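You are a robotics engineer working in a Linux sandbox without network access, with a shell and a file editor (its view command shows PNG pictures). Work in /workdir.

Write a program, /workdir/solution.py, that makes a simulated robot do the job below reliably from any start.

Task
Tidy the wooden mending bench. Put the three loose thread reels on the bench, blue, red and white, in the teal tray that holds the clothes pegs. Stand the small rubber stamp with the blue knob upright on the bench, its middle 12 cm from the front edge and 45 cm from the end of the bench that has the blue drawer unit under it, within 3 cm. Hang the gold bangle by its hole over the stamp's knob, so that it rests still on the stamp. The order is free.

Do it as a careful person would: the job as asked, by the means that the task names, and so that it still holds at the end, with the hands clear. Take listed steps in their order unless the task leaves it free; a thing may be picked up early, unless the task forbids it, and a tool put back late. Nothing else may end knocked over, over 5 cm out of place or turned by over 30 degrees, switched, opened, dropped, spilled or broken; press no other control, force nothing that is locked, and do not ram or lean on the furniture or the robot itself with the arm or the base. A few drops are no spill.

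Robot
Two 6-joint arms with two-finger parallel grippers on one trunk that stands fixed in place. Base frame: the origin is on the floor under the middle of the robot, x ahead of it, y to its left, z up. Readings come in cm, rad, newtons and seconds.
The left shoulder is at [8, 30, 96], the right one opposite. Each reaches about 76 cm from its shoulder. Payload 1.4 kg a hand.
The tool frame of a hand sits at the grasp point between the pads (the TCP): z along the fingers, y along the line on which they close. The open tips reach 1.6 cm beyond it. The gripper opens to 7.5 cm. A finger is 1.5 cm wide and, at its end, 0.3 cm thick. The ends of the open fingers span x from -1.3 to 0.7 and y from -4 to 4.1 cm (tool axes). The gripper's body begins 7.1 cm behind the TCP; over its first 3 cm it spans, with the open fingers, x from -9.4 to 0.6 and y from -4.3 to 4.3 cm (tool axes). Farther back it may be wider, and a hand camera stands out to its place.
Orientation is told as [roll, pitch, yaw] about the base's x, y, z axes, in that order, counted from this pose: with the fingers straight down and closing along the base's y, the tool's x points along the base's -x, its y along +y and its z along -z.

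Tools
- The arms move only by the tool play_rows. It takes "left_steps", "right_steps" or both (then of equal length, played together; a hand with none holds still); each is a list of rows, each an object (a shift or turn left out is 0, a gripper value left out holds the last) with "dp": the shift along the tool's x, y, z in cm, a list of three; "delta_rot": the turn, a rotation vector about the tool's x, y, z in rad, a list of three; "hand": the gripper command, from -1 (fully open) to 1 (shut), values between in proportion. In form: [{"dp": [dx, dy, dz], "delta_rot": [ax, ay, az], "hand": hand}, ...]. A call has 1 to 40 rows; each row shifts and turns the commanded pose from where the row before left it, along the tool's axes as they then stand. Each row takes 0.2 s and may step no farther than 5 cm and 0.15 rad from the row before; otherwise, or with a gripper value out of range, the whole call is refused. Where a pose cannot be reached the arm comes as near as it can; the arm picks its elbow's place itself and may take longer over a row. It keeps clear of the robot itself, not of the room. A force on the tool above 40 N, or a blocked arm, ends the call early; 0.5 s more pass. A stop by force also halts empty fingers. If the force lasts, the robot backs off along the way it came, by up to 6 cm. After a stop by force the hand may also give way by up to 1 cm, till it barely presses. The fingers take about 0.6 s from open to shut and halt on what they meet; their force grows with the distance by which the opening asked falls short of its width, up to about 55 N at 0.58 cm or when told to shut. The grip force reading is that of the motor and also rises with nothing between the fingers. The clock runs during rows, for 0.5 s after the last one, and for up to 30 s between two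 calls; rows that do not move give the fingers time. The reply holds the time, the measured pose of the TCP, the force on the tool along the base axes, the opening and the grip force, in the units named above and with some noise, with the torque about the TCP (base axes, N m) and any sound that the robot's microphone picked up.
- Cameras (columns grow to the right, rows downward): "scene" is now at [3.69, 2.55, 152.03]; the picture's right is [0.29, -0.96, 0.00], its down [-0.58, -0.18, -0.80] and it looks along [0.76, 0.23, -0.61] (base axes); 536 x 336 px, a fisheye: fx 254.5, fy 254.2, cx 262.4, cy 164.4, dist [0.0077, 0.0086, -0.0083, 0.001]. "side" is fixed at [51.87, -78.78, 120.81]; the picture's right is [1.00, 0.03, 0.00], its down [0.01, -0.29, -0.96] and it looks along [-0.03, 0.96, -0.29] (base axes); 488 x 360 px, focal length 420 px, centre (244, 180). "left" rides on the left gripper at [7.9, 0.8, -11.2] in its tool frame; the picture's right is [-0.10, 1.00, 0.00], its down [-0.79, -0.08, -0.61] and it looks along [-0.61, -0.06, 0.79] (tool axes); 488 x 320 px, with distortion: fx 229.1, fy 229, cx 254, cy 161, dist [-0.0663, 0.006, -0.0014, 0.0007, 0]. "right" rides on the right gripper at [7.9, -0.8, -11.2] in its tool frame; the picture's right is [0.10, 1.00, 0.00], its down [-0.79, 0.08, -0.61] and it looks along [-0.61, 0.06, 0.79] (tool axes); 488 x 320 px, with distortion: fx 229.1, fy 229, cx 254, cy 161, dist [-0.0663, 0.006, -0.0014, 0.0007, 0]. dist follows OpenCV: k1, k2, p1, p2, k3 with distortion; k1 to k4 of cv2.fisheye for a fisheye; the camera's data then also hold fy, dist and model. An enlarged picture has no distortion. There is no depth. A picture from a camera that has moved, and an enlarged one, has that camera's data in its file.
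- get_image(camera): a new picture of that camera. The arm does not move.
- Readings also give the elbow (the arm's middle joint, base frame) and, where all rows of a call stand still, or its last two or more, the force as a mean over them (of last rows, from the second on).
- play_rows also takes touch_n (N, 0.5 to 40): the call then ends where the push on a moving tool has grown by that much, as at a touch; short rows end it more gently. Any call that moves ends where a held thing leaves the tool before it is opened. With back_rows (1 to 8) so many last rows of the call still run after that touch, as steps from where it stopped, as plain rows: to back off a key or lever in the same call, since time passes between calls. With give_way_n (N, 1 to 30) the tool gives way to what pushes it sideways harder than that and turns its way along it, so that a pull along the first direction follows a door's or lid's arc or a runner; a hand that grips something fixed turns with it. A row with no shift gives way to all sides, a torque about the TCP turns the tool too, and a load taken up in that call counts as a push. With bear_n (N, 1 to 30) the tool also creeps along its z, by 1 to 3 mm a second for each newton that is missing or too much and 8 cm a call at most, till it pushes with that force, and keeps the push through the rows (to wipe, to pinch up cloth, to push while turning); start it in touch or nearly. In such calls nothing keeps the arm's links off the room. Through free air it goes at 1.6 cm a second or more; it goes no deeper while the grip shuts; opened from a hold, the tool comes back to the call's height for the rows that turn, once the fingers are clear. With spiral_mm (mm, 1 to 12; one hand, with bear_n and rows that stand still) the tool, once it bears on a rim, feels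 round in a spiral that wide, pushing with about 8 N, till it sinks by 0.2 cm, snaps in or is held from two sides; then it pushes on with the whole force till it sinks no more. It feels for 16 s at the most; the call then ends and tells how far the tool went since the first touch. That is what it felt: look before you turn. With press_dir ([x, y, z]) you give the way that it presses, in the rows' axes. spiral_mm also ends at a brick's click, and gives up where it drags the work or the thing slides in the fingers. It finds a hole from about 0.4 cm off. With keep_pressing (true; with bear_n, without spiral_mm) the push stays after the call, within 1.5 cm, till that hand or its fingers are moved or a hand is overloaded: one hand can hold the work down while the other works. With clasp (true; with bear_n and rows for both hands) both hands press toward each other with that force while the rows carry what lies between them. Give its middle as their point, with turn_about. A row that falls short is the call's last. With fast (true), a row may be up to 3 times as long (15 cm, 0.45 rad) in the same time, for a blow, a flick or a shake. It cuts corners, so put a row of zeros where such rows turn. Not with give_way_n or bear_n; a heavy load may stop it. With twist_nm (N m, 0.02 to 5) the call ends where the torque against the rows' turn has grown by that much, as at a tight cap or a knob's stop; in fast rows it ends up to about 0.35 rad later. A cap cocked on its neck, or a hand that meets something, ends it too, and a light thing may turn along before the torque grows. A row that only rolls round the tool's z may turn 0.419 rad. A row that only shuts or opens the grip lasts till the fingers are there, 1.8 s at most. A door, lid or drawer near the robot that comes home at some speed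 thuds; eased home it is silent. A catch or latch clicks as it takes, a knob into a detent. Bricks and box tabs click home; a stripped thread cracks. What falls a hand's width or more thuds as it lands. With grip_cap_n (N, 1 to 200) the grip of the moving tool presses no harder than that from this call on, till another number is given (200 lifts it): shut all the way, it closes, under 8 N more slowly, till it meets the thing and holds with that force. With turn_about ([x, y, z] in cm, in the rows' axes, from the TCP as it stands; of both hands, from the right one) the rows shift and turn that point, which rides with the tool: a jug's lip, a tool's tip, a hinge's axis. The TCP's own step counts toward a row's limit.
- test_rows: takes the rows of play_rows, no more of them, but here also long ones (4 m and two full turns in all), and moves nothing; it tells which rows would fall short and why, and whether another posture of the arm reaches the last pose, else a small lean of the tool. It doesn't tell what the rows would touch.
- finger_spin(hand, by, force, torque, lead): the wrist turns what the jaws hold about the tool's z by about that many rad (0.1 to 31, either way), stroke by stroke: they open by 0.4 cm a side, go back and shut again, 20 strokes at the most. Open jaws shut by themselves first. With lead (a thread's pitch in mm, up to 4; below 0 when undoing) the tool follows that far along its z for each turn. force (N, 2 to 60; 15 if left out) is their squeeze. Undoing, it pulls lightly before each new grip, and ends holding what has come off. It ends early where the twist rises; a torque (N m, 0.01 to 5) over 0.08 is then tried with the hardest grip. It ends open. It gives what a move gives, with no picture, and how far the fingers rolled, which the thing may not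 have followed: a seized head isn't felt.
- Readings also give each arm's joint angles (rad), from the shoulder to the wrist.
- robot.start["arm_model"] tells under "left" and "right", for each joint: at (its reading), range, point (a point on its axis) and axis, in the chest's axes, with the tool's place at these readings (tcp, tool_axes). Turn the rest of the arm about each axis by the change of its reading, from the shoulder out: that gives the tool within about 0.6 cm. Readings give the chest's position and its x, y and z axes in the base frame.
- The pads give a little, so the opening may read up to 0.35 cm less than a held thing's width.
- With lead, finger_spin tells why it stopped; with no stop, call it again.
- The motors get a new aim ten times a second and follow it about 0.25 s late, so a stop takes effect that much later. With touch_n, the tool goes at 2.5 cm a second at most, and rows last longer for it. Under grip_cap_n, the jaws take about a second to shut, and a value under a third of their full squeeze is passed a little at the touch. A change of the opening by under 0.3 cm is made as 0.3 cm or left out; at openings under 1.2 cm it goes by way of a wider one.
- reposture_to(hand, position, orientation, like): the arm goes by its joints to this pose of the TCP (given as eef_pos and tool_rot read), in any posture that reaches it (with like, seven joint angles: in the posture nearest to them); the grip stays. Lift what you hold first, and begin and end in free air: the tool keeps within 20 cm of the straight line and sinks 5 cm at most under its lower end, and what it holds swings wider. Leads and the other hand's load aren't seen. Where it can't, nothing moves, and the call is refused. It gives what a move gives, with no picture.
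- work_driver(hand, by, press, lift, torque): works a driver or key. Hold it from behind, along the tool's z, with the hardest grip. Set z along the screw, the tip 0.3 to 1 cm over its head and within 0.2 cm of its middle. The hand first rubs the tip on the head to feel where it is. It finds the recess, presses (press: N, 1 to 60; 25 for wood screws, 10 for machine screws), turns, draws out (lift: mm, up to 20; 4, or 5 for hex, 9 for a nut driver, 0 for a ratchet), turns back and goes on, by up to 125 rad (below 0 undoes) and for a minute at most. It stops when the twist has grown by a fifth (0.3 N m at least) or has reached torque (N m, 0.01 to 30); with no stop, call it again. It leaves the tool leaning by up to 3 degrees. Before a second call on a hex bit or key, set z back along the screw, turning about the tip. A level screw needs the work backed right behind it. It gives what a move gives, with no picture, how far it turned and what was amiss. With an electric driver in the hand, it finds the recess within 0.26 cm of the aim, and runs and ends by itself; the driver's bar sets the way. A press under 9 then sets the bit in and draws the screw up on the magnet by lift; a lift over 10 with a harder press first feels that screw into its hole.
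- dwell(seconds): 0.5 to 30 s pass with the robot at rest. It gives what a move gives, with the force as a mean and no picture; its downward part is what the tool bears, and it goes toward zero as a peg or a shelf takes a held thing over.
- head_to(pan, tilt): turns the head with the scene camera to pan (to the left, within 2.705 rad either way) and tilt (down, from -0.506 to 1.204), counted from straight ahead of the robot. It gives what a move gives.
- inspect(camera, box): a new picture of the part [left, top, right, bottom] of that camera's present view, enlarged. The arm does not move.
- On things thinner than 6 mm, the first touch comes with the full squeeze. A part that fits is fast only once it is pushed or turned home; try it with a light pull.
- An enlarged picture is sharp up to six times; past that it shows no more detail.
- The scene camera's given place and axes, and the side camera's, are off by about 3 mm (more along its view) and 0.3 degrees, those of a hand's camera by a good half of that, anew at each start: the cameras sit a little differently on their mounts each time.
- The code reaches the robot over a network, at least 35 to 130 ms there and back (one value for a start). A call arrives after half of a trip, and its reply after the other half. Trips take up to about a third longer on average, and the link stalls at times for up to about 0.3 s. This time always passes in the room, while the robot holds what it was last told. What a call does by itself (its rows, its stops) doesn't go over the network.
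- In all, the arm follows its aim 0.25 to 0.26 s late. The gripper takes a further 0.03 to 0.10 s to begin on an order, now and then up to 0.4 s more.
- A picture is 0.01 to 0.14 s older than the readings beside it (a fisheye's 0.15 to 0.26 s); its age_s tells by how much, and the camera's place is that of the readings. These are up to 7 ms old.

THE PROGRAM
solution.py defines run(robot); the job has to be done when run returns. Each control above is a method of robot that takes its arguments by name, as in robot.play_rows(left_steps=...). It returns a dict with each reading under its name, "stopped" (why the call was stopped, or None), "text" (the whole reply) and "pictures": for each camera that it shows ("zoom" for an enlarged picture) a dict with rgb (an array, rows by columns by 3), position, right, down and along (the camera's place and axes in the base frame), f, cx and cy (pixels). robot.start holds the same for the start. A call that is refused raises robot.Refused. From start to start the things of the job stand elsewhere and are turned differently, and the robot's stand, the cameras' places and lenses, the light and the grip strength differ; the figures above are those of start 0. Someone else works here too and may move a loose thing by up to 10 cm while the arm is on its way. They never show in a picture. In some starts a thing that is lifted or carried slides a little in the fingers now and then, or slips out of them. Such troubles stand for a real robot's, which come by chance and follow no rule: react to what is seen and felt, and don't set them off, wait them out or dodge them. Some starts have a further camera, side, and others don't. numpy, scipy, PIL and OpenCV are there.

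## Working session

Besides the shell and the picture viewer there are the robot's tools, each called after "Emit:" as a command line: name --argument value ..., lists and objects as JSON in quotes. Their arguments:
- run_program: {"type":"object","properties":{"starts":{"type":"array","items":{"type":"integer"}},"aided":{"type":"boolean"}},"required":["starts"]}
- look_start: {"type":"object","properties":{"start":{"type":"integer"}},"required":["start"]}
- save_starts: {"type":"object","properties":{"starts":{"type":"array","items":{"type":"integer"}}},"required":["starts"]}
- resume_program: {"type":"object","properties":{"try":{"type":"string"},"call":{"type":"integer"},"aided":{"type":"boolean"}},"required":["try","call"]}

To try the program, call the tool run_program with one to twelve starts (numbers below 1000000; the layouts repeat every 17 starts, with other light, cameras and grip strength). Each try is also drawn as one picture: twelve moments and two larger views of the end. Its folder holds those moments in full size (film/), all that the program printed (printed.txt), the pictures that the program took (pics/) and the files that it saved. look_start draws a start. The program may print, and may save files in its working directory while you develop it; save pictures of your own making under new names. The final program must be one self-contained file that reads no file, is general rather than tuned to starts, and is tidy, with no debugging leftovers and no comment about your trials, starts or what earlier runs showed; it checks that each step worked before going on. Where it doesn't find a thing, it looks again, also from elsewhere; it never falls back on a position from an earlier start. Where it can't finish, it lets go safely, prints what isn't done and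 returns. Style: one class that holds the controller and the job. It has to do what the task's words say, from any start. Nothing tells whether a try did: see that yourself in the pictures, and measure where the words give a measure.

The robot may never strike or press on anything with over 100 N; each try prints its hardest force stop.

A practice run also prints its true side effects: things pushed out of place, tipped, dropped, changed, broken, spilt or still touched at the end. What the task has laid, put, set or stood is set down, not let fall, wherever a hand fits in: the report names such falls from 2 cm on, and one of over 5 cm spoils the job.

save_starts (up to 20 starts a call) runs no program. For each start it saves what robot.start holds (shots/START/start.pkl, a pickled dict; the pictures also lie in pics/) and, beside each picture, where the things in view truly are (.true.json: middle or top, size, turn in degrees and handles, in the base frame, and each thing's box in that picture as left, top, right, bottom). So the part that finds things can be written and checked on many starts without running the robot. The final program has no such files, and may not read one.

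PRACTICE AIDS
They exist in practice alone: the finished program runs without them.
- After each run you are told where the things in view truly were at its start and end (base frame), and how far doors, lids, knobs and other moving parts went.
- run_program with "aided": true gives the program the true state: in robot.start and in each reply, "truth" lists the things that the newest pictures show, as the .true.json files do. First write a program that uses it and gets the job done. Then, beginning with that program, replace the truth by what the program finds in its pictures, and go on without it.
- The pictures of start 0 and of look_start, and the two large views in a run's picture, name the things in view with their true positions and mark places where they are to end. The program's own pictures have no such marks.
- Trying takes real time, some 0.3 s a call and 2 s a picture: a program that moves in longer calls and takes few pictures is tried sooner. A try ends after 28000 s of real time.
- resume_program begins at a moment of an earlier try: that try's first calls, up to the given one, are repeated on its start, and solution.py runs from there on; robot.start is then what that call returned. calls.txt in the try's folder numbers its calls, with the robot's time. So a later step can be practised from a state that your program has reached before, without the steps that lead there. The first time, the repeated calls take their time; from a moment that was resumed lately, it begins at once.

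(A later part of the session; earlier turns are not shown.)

View /workdir/v/a.png

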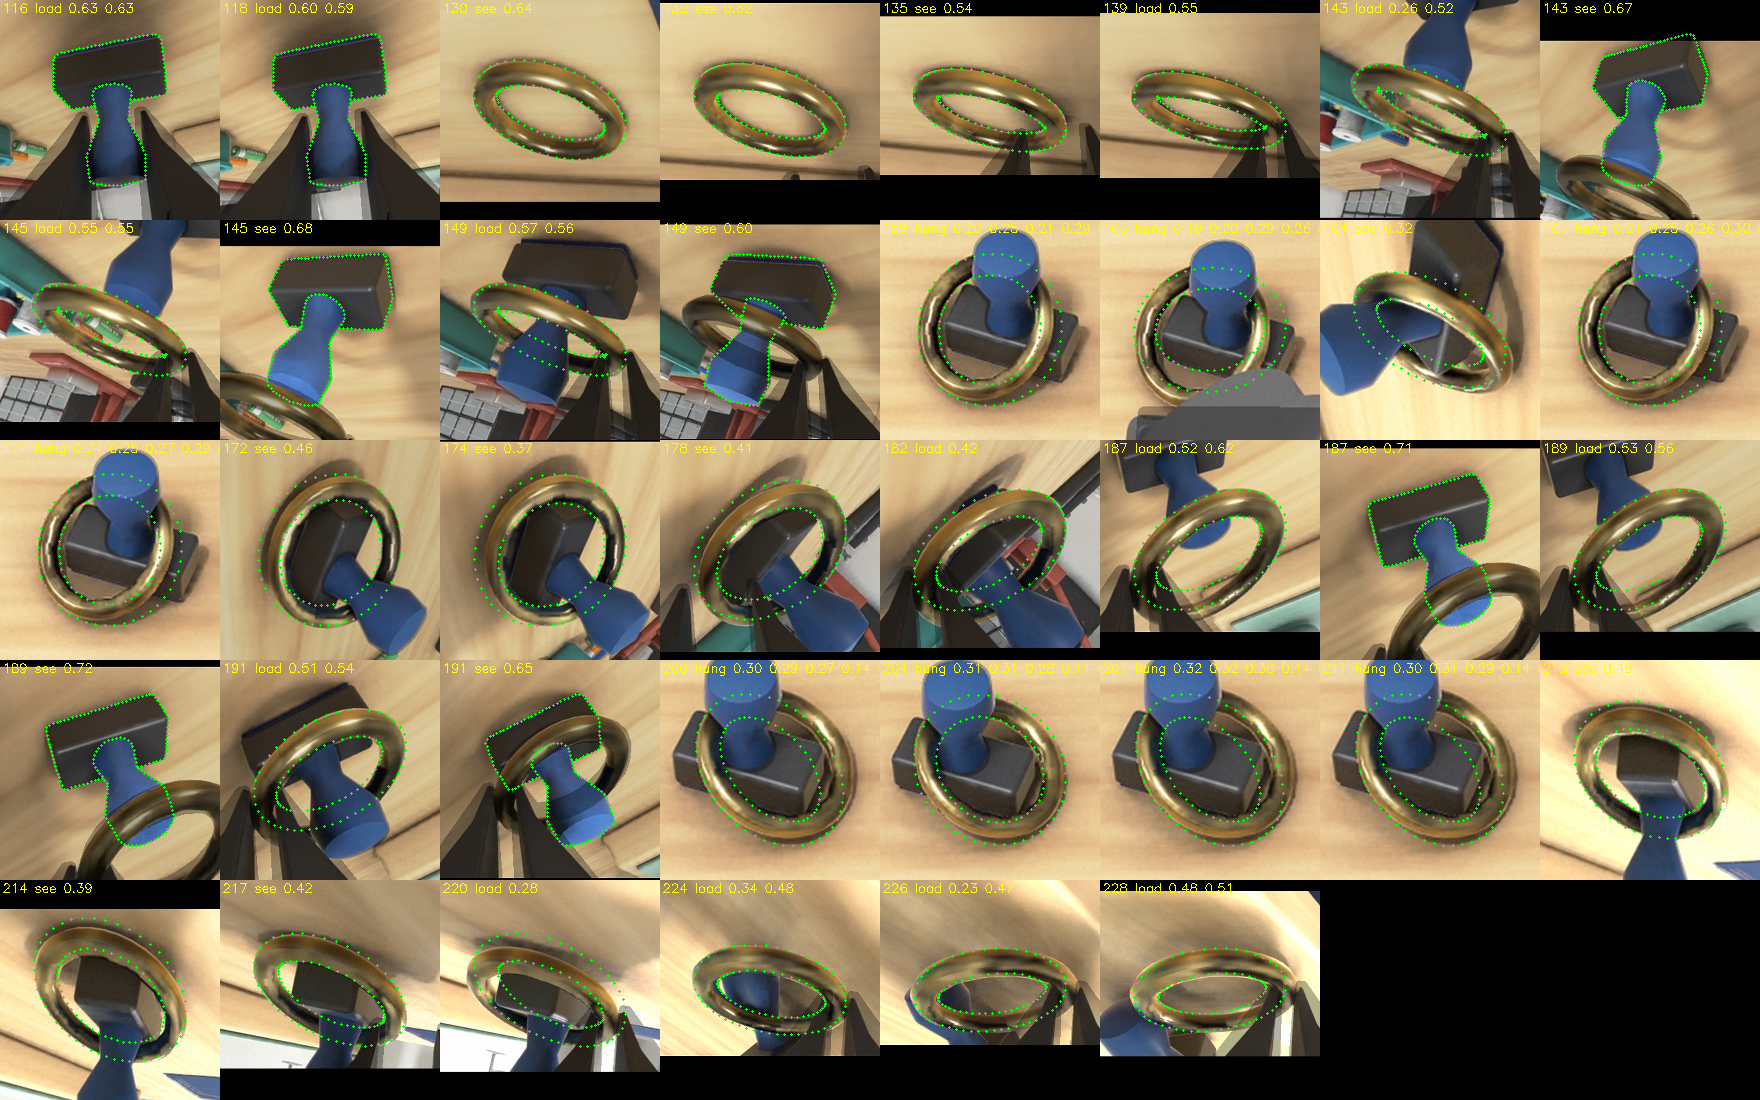

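```bash
cd /workdir && (awk '/see#149/,/hung#159/' runs/017_start48/log.txt; echo; awk '/see#191/,/hung#200/' runs/017_start48/log.txt; echo; awk '/load#220/,/load#226/' runs/017_start48/log.txt; echo 41; awk '/PLAN.*bangle/,0' runs/017_start41/log.txt | awk '/open.* 1.9 ->/{c=8} /PLAN|!!/{print} c-->0{print}' ) | sed -E 's/tray\[[^]]*\][0-9.]+ //; s/(blue|red |whit)\[[^]]*\][0-9.]+L? ?//g; s/(hung#[0-9]+)( [0-9.]+){25}/\1/' | cut -c1-170
```

```text
   see#149 stamp 0.60  off [-0.12  0.06  0.09] error l [-0.3  -0.4   0.58] [-0.83 -1.1   5.2 ]
   drop [50.01  4.71 88.5 ] [51.3   8.39 90.64] [ 0.34 -0.59 -0.73] 0.2
    play#150 l true [51.06  8.52 90.85] lag [-0.04 -0.09 -0.46] F [-1.0, 1.1, 0.6] w 0.9 
    play#151 l true [51.43  8.38 91.36] lag [ 0.18 -0.23  0.99] F [-0.8, 0.3, -2.6] w 0.9 
     miss [ 0.14 -0.02  0.02] 
    play#152 l true [51.46  8.39 90.28] lag [-0.2   0.02 -0.58] F [0.3, 0.5, 1.8] w 0.9 
    play#153 l true [51.39  8.41 90.33] lag [-0.15 -0.    0.68] F [4.1, -1.8, -0.5] w 0.9 
     miss [ 0.09  0.02 -0.21] 
   open#154 l 1.9 -> 1.9 0.1 [51.37  8.4  90.35] 
    play#155 l true [51.33  8.42 92.07] lag [ 0.1  -0.05  0.98] F [0.0, 0.2, -1.8] w 1.9 
     miss [-0.04  0.02 -0.08] 
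    play#156 l true [51.88  9.5  95.35] lag [0.03 0.07 1.08] F [-0.8, -1.0, -1.4] w 1.9 
     miss [ 0.12 -0.03 -0.  ] 
    play#157 l true [ 25.07  43.85 104.77] lag [-0.07  0.14  0.23] F [-2.1, -1.5, -2.9] w 1.9 
   hung#159 0.57 [49.46  5.74 88.36] [-0.51  0.29  0.81]

   see#191 stamp 0.65  off [ 0.04 -0.19  0.04] error l [-0.37 -0.67 -0.43] [-1.28 -0.08  5.72]
   drop [49.92  4.78 88.5 ] [46.75  2.36 90.89] [ 0.43 -0.02 -0.9 ] 0.2
    play#192 l true [46.6   2.35 91.  ] lag [ 0.05  0.   -0.04] F [-3.2, 3.2, -0.9] w 1.05 
    play#193 l true [46.82  2.42 91.06] lag [0.1  0.06 1.01] F [1.4, -0.4, -1.3] w 1.05 
     miss [ 0.07  0.06 -0.53] 
    play#194 l true [46.69  2.29 91.  ] lag [ 0.06 -0.1   0.81] F [4.8, -4.2, 1.0] w 1.05 
     miss [-0.06 -0.08  0.21] 
   open#195 l 1.9 -> 1.95 0.0 [46.72  2.29 91.  ] 
    play#196 l true [46.81  2.24 92.78] lag [-0.02 -0.05  1.12] F [-1.3, 1.6, -2.5] w 1.95 
     miss [ 0.1  -0.05 -0.02] 
    play#197 l true [45.84  1.42 96.74] lag [-0.14  0.03  0.4 ] F [5.2, -4.7, 1.7] w 1.95 
     miss [ 0.08 -0.14  0.73] 
    play#198 l true [ 24.94  43.89 104.79] lag [0.06 0.1  0.21] F [-0.4, -1.6, -0.4] w 1.95 
   hung#200 0.49 [49.19  3.74 88.36] [ 0.   -0.58  0.82]

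   load#220 0.28 [ 0.46 -2.82  2.08] up [-0.   -0.58  0.82]
    play#221 r true [46.01  3.93 91.53] lag [0.34 0.19 1.36] F [-0.6, -0.2, -2.3] w 0.97 
     miss [-0.1   0.02 -0.53] 
   drop [43.92 -3.6  86.  ] [41.95 -0.96 87.79] [ 0.5   0.   -0.87] 0.0
    play#222 r true [41.96 -0.94 90.55] lag [-0.02 -0.04 -0.54] F [0.4, -0.2, 1.8] w 0.93 
  survey#223 red ? whit? blue? stam?
   drop [43.92 -3.6  86.  ] [41.95 -0.96 87.79] [ 0.5   0.   -0.87] 0.0
   load#224 0.34 0.48 [-0.32 -3.24  2.11] up [-0.08  0.21  0.97]
   drop [43.92 -3.6  86.  ] [41.01 -1.62 88.15] [ 0.4   0.25 -0.88] 0.0
    play#225 r true [40.8  -1.79 89.95] lag [0.24 0.08 0.67] F [3.0, 3.8, -0.9] w 0.85 
     miss [-0.2  -0.17 -0.4 ] 
   load#226 0.23 0.47 [-0.97 -3.56  2.25] up [-0.11  0.24  0.96]
41
PLAN#123 bangle [44.94 15.7  86.5 ] ('left', 1.7, 'z', array([ 0.42, -0.38, -0.83]), array([45.26, 19.24, 87.77]))
   open#150 l 1.9 -> 1.85 0.1 [51.71  8.72 90.85] 
    play#151 l true [51.78  8.69 92.53] lag [ 0.05 -0.02  1.01] F [1.3, -0.6, -1.7] w 1.85 
     miss [ 0.07 -0.03 -0.13] 
    play#152 l true [52.06  9.75 96.42] lag [0.07 0.16 0.48] F [-2.1, 0.4, -2.3] w 1.85 
     miss [ 0.01 -0.12  0.56] 
    play#153 l true [ 25.14  43.9  104.82] lag [-0.14  0.1   0.17] F [0.9, -0.2, -0.8] w 1.85 
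   hung#155 0.59 [50.59  6.21 88.36] [-0.29  0.5   0.81]
  survey#155 stam[50.61  4.89 89.8 ]0.67 bang[50.59  6.21 88.36]0.59
PLAN#155 bangle [50.59  6.21 88.36] ('left', 14.0, 'z', array([ 0.6 , -0.6 , -0.54]), array([49.56,  9.67, 87.45]))
   open#179 l 1.9 -> 1.91 0.1 [51.78  8.14 90.11] 
    play#180 l true [51.79  8.16 91.51] lag [ 0.03 -0.11  0.9 ] F [0.6, 0.0, -0.4] w 1.91 
     miss [ 0.01  0.02 -0.4 ] 
    play#181 l true [52.3   9.23 95.62] lag [0.15 0.06 0.47] F [-4.4, -0.1, -1.4] w 1.91 
     miss [-0.03  0.02  0.51] 
    play#182 l true [ 25.16  43.87 104.76] lag [-0.16  0.14  0.24] F [-2.7, -1.5, -4.1] w 1.91 
   hung#184 0.65 [49.79  5.98 88.36] [-0.29  0.5   0.82]
  survey#184 stam[49.99  4.62 89.8 ]0.67 bang[49.79  5.98 88.36]0.65
PLAN#184 bangle [49.79  5.98 88.36] ('right', 12.5, 'z', array([ 0.73, -0.14, -0.67]), array([46.45,  7.61, 87.74]))
  !!#189 pick the bangle is not where it was
PLAN#192 bangle [50.21  6.03 87.85] ('left', 10.9, 'z', array([ 0.7 , -0.43, -0.56]), array([48.83,  9.51, 87.46]))
   open#216 l 1.9 -> 1.94 0.0 [51.06  7.94 90.88] 
    play#217 l true [51.    7.98 92.33] lag [ 0.08 -0.16  1.12] F [0.3, 0.0, -2.3] w 1.94 
     miss [-0.06  0.04 -0.35] 
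    play#218 l true [51.64  9.04 96.17] lag [ 0.09 -0.01  0.87] F [-0.1, -0.9, -1.8] w 1.94 
     miss [0.07 0.02 0.28] 
    play#219 l true [ 24.93  43.63 104.88] lag [0.07 0.37 0.11] F [-0.1, -2.0, -2.6] w 1.94 
   hung#221 0.40 [49.11  5.33 89.  ] [ 0. -0.  1.]
  survey#221 stam[49.42  4.57 89.8 ]0.60 bang[49.11  5.33 89.  ]0.66
```

```bash
cd /workdir && wc -l job.py && sed -n 1,330p job.py
```

```text
1270 job.py
"""Tidy the mending bench: reels into the peg tray, the stamp to its place, the bangle over the stamp's knob.

The scene camera finds the bench edges and the things by fitting their outlines. The hand cameras fit the same
outlines from close by, which tells where a hand truly is and how a thing sits in it. Lengths are in cm.
"""
from contextlib import suppress
from types import SimpleNamespace as Record

import cv2
import numpy as np
from scipy.spatial.transform import Rotation

BENCH = 86.0                    # height of the bench top
BENCH_FACE = 3.3                # its thickness
FROM_FRONT, FROM_END = 12.0, 45.0
PEG_TOP, RIM = BENCH + 1.4, BENCH + 4.0         # heights in the tray
BLOCK_TOP = BENCH + 2.5         # the stamp's block, on which the bangle comes to rest
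RING_RADIUS, RING_TUBE = 3.1, 0.5
TRAVEL_HEIGHT = BENCH + 11.5    # an empty hand clears everything at this height
WOOD = 0.15, -0.3, 5.05         # its usual tone: the logs of red and of blue over green, and of its brightness
FOUND = 0.4                     # least score of an outline that counts as the thing
MOST_ERROR = 3.8                # a hand is never farther than this from where it is read
TRIES = 8                       # for each thing
ROUNDS = 40                     # steps in all
UP = np.array([0.0, 0.0, 1.0])
FINGERS_DOWN = np.diag([-1.0, 1, -1])
NO_ERROR = np.zeros(3), np.eye(3)
SIDE = {'left': 1, 'right': -1}
REELS = ('blue reel', 'red reel', 'white reel')


class Setback(Exception):
    """A step did not work out; the job looks again and goes on from what it sees."""


class OutOfReach(Setback):
    """An arm could not follow its way to the end."""


def turn(vector):
    return Rotation.from_rotvec(vector).as_matrix()


def turn_of(matrix):
    return Rotation.from_matrix(matrix).as_rotvec()


def unit(v):
    return v / (np.linalg.norm(v, axis=-1, keepdims=True) + 1e-9)


def turn_between(a, b):
    """The shortest rotation vector that takes the direction a to b."""
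    axis = np.cross(a, b)
    return unit(axis) * np.arctan2(np.linalg.norm(axis), a @ b)


def flat(v):
    return v * [1, 1, 0]


def apart(a, b):
    return np.linalg.norm(flat(a - b), axis=-1)


def heading(v):
    return np.arctan2(v[1], v[0])


def wrap(angle, period=2 * np.pi):
    return (angle + period / 2) % period - period / 2


def ramp(x, zero, one):
    return np.clip((x - zero) / (one - zero), 0, 1)


def lattice(*axes):
    return np.stack(np.meshgrid(*axes, indexing='ij'), -1).reshape(-1, len(axes)).astype(float)


def span(half, step):
    return np.arange(-round(half / step), round(half / step) + 1) * step


def tool_axes(yaw, pitch, roll=0.0):
    """Fingers down, pitched forward, rolled about the level forward line and turned about the vertical."""
    return turn(yaw * UP) @ turn([roll, 0, 0]) @ turn([0, -pitch, 0]) @ FINGERS_DOWN


def blend(start, end, share):
    return start[0] + share * (end[0] - start[0]), start[1] @ turn(share * turn_of(start[1].T @ end[1]))


def between(start, end, step):
    """Evenly spaced poses that lead from start to end."""
    length, angle = np.linalg.norm(end[0] - start[0]), np.linalg.norm(turn_of(start[1].T @ end[1]))
    count = int(np.ceil(max(1, length / step, angle / 0.09)))
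    return [blend(start, end, i / count) for i in range(1, count + 1)]


def rounded(half_x, half_y, *levels):
    """Corners of a convex solid: arcs of each (radius, height) about a rectangle's corners."""
    a = (np.arange(24) + 0.5) * np.pi / 12
    c, s = np.cos(a), np.sin(a)
    return np.vstack([np.c_[half_x * np.sign(c) + r * c, half_y * np.sign(s) + r * s, 0 * a + z] for r, z in levels])


def reel_parts(colour):
    foot = [('hole', rounded(0, 0, (0.38, -2))), ('white', rounded(0, 0, (1.33, -2), (1.33, -1.72)))]
    head = [(kind, corners * [1, 1, -1]) for kind, corners in foot[::-1]]
    return foot + [(colour, rounded(0, 0, (1.2, -1.72), (1.2, 1.72)))] + head


# What the cameras see: coloured convex parts about each thing's middle, from the foot up.
PARTS = {
    **{name: reel_parts(name.split()[0]) for name in REELS},
    'stamp': [('dark', np.vstack([rounded(2.6, 0.95, (0.1, -3.8)),
                                  rounded(2.78, 1.12, (0.2, -3.4), (0.2, -1.45), (0.05, -1.3))])),
              ('blue', rounded(0, 0, (1.1, -1.3), (0.8, 0.33))),
              ('blue', rounded(0, 0, (0.8, 0.33), (1.54, 2.33), (1.39, 3.58), (0.2, 3.8)))],
    'tray': [('teal', rounded(8.6, 5.1, (1.2, -2), (1.4, -1.7), (1.4, 1.4))),
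             ('teal', rounded(8.6, 5.1, (1.75, 1.4), (1.75, 1.75)))],
}
# What the hands keep clear of: prisms as (half x, half y, corner radius, half wall or 0 if solid, bottom, top).
SOLIDS = {
    **{name: [(0, 0, 1.35, 0, -2, 2)] for name in REELS},
    'stamp': [(2.8, 1.15, 0.2, 0, -3.8, -1.3), (0, 0, 1.55, 0, -1.3, 3.8)],
    'bangle': [(0, 0, RING_RADIUS, RING_TUBE, -RING_TUBE, RING_TUBE)],
    'tray': [(8.6, 5.1, 1.35, 0.4, -2, 2), (8.6, 5.1, 1, 0, -2, -0.6)],
}
# A finger from its tip back: (tool z, its far edge in tool x, thickness).
FINGER = np.array([(1.6, -0.5, 0.3), (0, -1.7, 0.6), (-1, -2.6, 0.8), (-2, -3.6, 1.2), (-3, -4.7, 1.6),
                   (-4, -6, 2.1), (-5, -9.4, 2.5), (-7, -9.4, 2.5)])


def finger_points(opening, side):
    return np.array([(x, side * (opening / 2 + y), z) for z, far, thick in FINGER
                     for x in np.linspace(far, 0.6, 4) for y in (0, thick)])


def tips_at(place, axes, opening, height):
    """The tool's place, shifted along its fingers so that their lowest point is at this height."""
    tips = np.vstack([finger_points(opening, 1), finger_points(opening, -1)]) @ axes.T + place
    return place + (height - tips[:, 2].min()) * axes[:, 2] / axes[2, 2]


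def hand_points(opening):
    body = lattice([-9, -5, -1, 2.5], [-4.3, 0, 4.3], [-8, -11, -14])
    camera = lattice([4.5, 7, 10], [-2.2, 0, 2.2], [-13.3, -10.7])
    return np.vstack([finger_points(opening, 1), finger_points(opening, -1), body, camera])


def thing_points(name):
    return np.vstack([rounded(x, y, (r + wall, low), (r + wall, high)) for x, y, r, wall, low, high in SOLIDS[name]])


def surroundings(thing, margin):
    points = thing_points(thing.name) @ thing.axes.T
    return thing.place + points + margin * unit(points)


def distance_to(thing, points):
    local = (points - thing.place) @ thing.axes
    gaps = []
    for half_x, half_y, radius, wall, low, high in SOLIDS[thing.name]:
        out = np.linalg.norm(np.maximum(np.abs(local[..., :2]) - [half_x, half_y], 0), axis=-1) - radius
        out = np.abs(out) - wall if wall else out
        over = np.maximum(low - local[..., 2], local[..., 2] - high)
        gaps.append(np.hypot(np.maximum(out, 0), np.maximum(over, 0)) + np.minimum(np.maximum(out, over), 0))
    return np.min(gaps, 0)


def half_height(name, axes):
    return -(thing_points(name) @ axes.T)[:, 2].min()


def nested(a, b):
    """Whether one thing is in or round the other: a reel in the tray, or the stamp in the bangle."""
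    if a.name == 'tray' or b.name == 'tray':
        axes = a.axes if a.name == 'tray' else b.axes
        return bool((np.abs((a.place - b.place) @ axes)[:2] < [10.2, 6.8]).all())
    return {a.name, b.name} == {'stamp', 'bangle'} and apart(a.place, b.place) < RING_RADIUS - RING_TUBE


def upright(thing):
    return abs(thing.axes[2, 2]) > 0.75


def settling(axes, stand=False):
    """The least turn that makes a thing stand or lie level; with stand, that sets it on its foot."""
    along = axes[:, 2]
    rest = UP if stand else np.sign(along[2]) * UP if abs(along[2]) > 0.75 else unit(flat(along))
    return turn(turn_between(along, rest))


def camera_of(picture):
    return Record(position=np.array(picture['position'], float), model=picture.get('model'), dist=picture.get('dist'),
                  axes=np.array([picture['right'], picture['down'], picture['along']], float).T,
                  focal=np.array([picture['f'], picture.get('fy', picture['f'])]),
                  centre=np.array([picture['cx'], picture['cy']]), size=np.array(picture['rgb'].shape[1::-1]))


def unclipped(rgb):
    """Give overexposed wood its tint back, as far as the blue channel still tells it from white."""
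    red, green, blue = np.moveaxis(rgb, 2, 0)
    tinted = ramp(blue, 252, 243) * ramp(red - blue, 3, 12)
    green = green + tinted * ramp(green, 244, 251) * np.maximum(blue * np.exp(-WOOD[1]) - green, 0)
    red = red + tinted * ramp(red, 244, 251) * np.maximum(green * np.exp(WOOD[0]) - red, 0)
    return np.dstack([red, green, blue]).astype(np.float32)


def view_of(picture):
    """A picture's camera with maps of how well each pixel fits each colour, judged against the bench's wood."""
    view = camera_of(picture)
    view.rgb = unclipped(cv2.GaussianBlur(picture['rgb'].astype(np.float32), (0, 0), 0.8))
    log = np.log(view.rgb + 8)
    tone = np.dstack([log[..., 0] - log[..., 1], log[..., 2] - log[..., 1], log.mean(2)])
    few = tone[::4, ::4].reshape(-1, 3)
    woody = few[(np.abs(few[:, 0] - 0.15) < 0.3) & (np.abs(few[:, 1] + 0.38) < 0.24) & (few[:, 2] > 4.2)]
    wood = np.array(WOOD)
    for width in (0.25, 0.1, 0.06, 0.06):
        near = woody[np.abs(woody[:, :2] - wood[:2]).max(1) < width]
        if len(near) > 50:
            wood = np.median(near, 0)
    red, blue, light = np.moveaxis(tone - wood.astype(np.float32), 2, 0)
    view.light = np.ascontiguousarray(light)
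    view.free = np.ones_like(view.light)
    view.maps = {
        'wood': ramp(abs(blue), 0.12, 0.05) * ramp(abs(red), 0.2, 0.1),
        'white': (ramp(blue, 0.05, 0.15) * ramp(blue, 0.46, 0.36) * ramp(abs(red + 0.13), 0.3, 0.17)
                  * ramp(light, -1.3, -0.8)),
        'red': ramp(red, 0.1, 0.35) * ramp(blue, 0, 0.1),
        'blue': ramp(blue, 0.38, 0.52),
        'dark': (ramp(light, -0.5, -0.95) * ramp(abs(red + 0.1), 0.45, 0.3) * ramp(blue, -0.02, 0.08)
                 * (1 - ramp(blue, 0.38, 0.52) * ramp(light, -1.3, -1))),
        'gold': (np.maximum(ramp(blue, -0.04, -0.14), ramp(light, -0.35, -0.85) * ramp(blue, 0.16, 0.06))
                 * ramp(blue, -0.65, -0.5)),
        'hole': ramp(light - cv2.blur(view.light, (21, 21)), 0, -0.3),
        'yellow': ramp(blue, -0.3, -0.55),
        'teal': ramp(red, -0.27, -0.5) * ramp(blue, 0.52, 0.42) * ramp(blue, 0.05, 0.13)}
    view.maps['grey'] = view.maps['dark'] * (1 - view.maps['blue']) * (1 - view.maps['red'])
    return view


def project(view, points):
    local = (points - view.position) @ view.axes
    xy = local[..., :2] / np.maximum(local[..., 2:], 1.0)
    if view.model == 'fisheye':
        r = np.linalg.norm(xy, axis=-1, keepdims=True) + 1e-9
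        angle = np.arctan(r)
        xy = xy * angle * np.polyval([*view.dist[::-1], 1], angle ** 2) / r
    elif view.model:
        xy = xy * (1 + view.dist[0] * np.minimum((xy ** 2).sum(-1, keepdims=True), 2))
    return xy * view.focal + view.centre


def sample(image, pixels):
    where = (pixels.reshape(-1, pixels.shape[-2], 2) - 0.5).astype(np.float32)
    return cv2.remap(image, where, None, cv2.INTER_LINEAR).reshape(pixels.shape[:-1] + image.shape[2:])


def hide(view, points):
    """Mark the part of the picture that these points cover as telling nothing."""
    hull = cv2.convexHull(np.clip(project(view, points), -5000, 5000).astype(np.int32))
    cv2.fillConvexPoly(view.free, hull, 0)
    cv2.polylines(view.free, [hull], True, 0, 7)


def without(view, colour=None, things=()):
    """The view with everything of this colour, and these things, marked as telling nothing."""
    view = Record(**{**vars(view), 'free': view.free.copy()})
    if colour:
        view.free *= 1 - cv2.dilate(view.maps[colour], np.ones((5, 5)))
    for thing in things:
        if thing.name == 'bangle':
            tube = [(RING_RADIUS + RING_TUBE * np.cos(a), RING_TUBE * np.sin(a)) for a in np.arange(6) * np.pi / 3]
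            ring = rounded(0, 0, *tube).reshape(6, -1, 3) @ thing.axes.T + thing.place
            for k in range(ring.shape[1]):
                hide(view, ring[:, [k - 1, k]].reshape(-1, 3))
        else:
            hide(view, surroundings(thing, 0.1))
    return view


def hide_near_walls(view, tray):
    eye = (view.position - tray.place) @ tray.axes
    for axis, inner in enumerate((9.6, 6.1)):
        if abs(eye[axis]) > inner:
            wall = lattice([-10.4, 10.4], [-6.9, 6.9], [-2, 1.8])
            wall[:, axis] = np.sign(eye[axis]) * np.maximum(wall[:, axis], inner)
            hide(view, wall @ tray.axes.T + tray.place)


def outline(view, name, place, axes):
    """Points on a thing's visible edges, their outward normals in the picture and the colour just inside each."""
    eye = (view.position - place) @ axes
    if name == 'bangle':
        a = np.arange(48) * np.pi / 24
        spoke = np.c_[np.cos(a), np.sin(a), 0 * a]
        out = unit(np.cross(eye - RING_RADIUS * spoke, np.cross(UP, spoke)))
        out = np.vstack([out, -out])
        points = (RING_RADIUS * np.vstack([spoke, spoke]) + RING_TUBE * out) @ axes.T + place
        return points, unit(project(view, points + 0.01 * out @ axes.T) - project(view, points)), np.full(96, 'gold')
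    parts = PARTS[name][::1 if eye[2] > 0 else -1]
    scale = view.focal[0] / np.linalg.norm(eye)
    hulls = []
    for _, corners in parts:
        corners = corners @ axes.T + place
        pixels = project(view, corners)
        order = cv2.convexHull(pixels.astype(np.float32), returnPoints=False)[:, 0]
        sides = np.roll(pixels[order], -1, 0) - pixels[order]
        hulls.append((corners[order], pixels[order], unit(sides[:, ::-1] * [1, -1]), np.hypot(*sides.T)))
    found = []
    for k, (corners, _, normals, lengths) in enumerate(hulls):
        ends = np.r_[0, np.cumsum(lengths)]
        along = np.linspace(0, ends[-1], int(np.clip(ends[-1] / (0.22 * scale), 8, 120)), endpoint=False)
        j = np.searchsorted(ends, along, 'right') - 1
        points = corners[j] + (np.roll(corners, -1, 0) - corners)[j] * ((along - ends[j]) / lengths[j])[:, None]
        beyond = project(view, points) + 0.04 * scale * normals[j]
        seen = np.ones(len(j), bool)
        for other, (_, rim, facing, _) in enumerate(hulls):
            if other > k or (other < k and parts[other][0] == parts[k][0]):
                seen &= (beyond @ facing.T - (rim * facing).sum(1)).max(1) > 0
        found.append((points[seen], normals[j][seen], np.full(seen.sum(), parts[k][0])))
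    return tuple(np.concatenate(column) for column in zip(*found))


def contrast(view, pixels, normals, colours, reach):
    """How much more each edge point shows its colour on the inner side than on the outer."""
```

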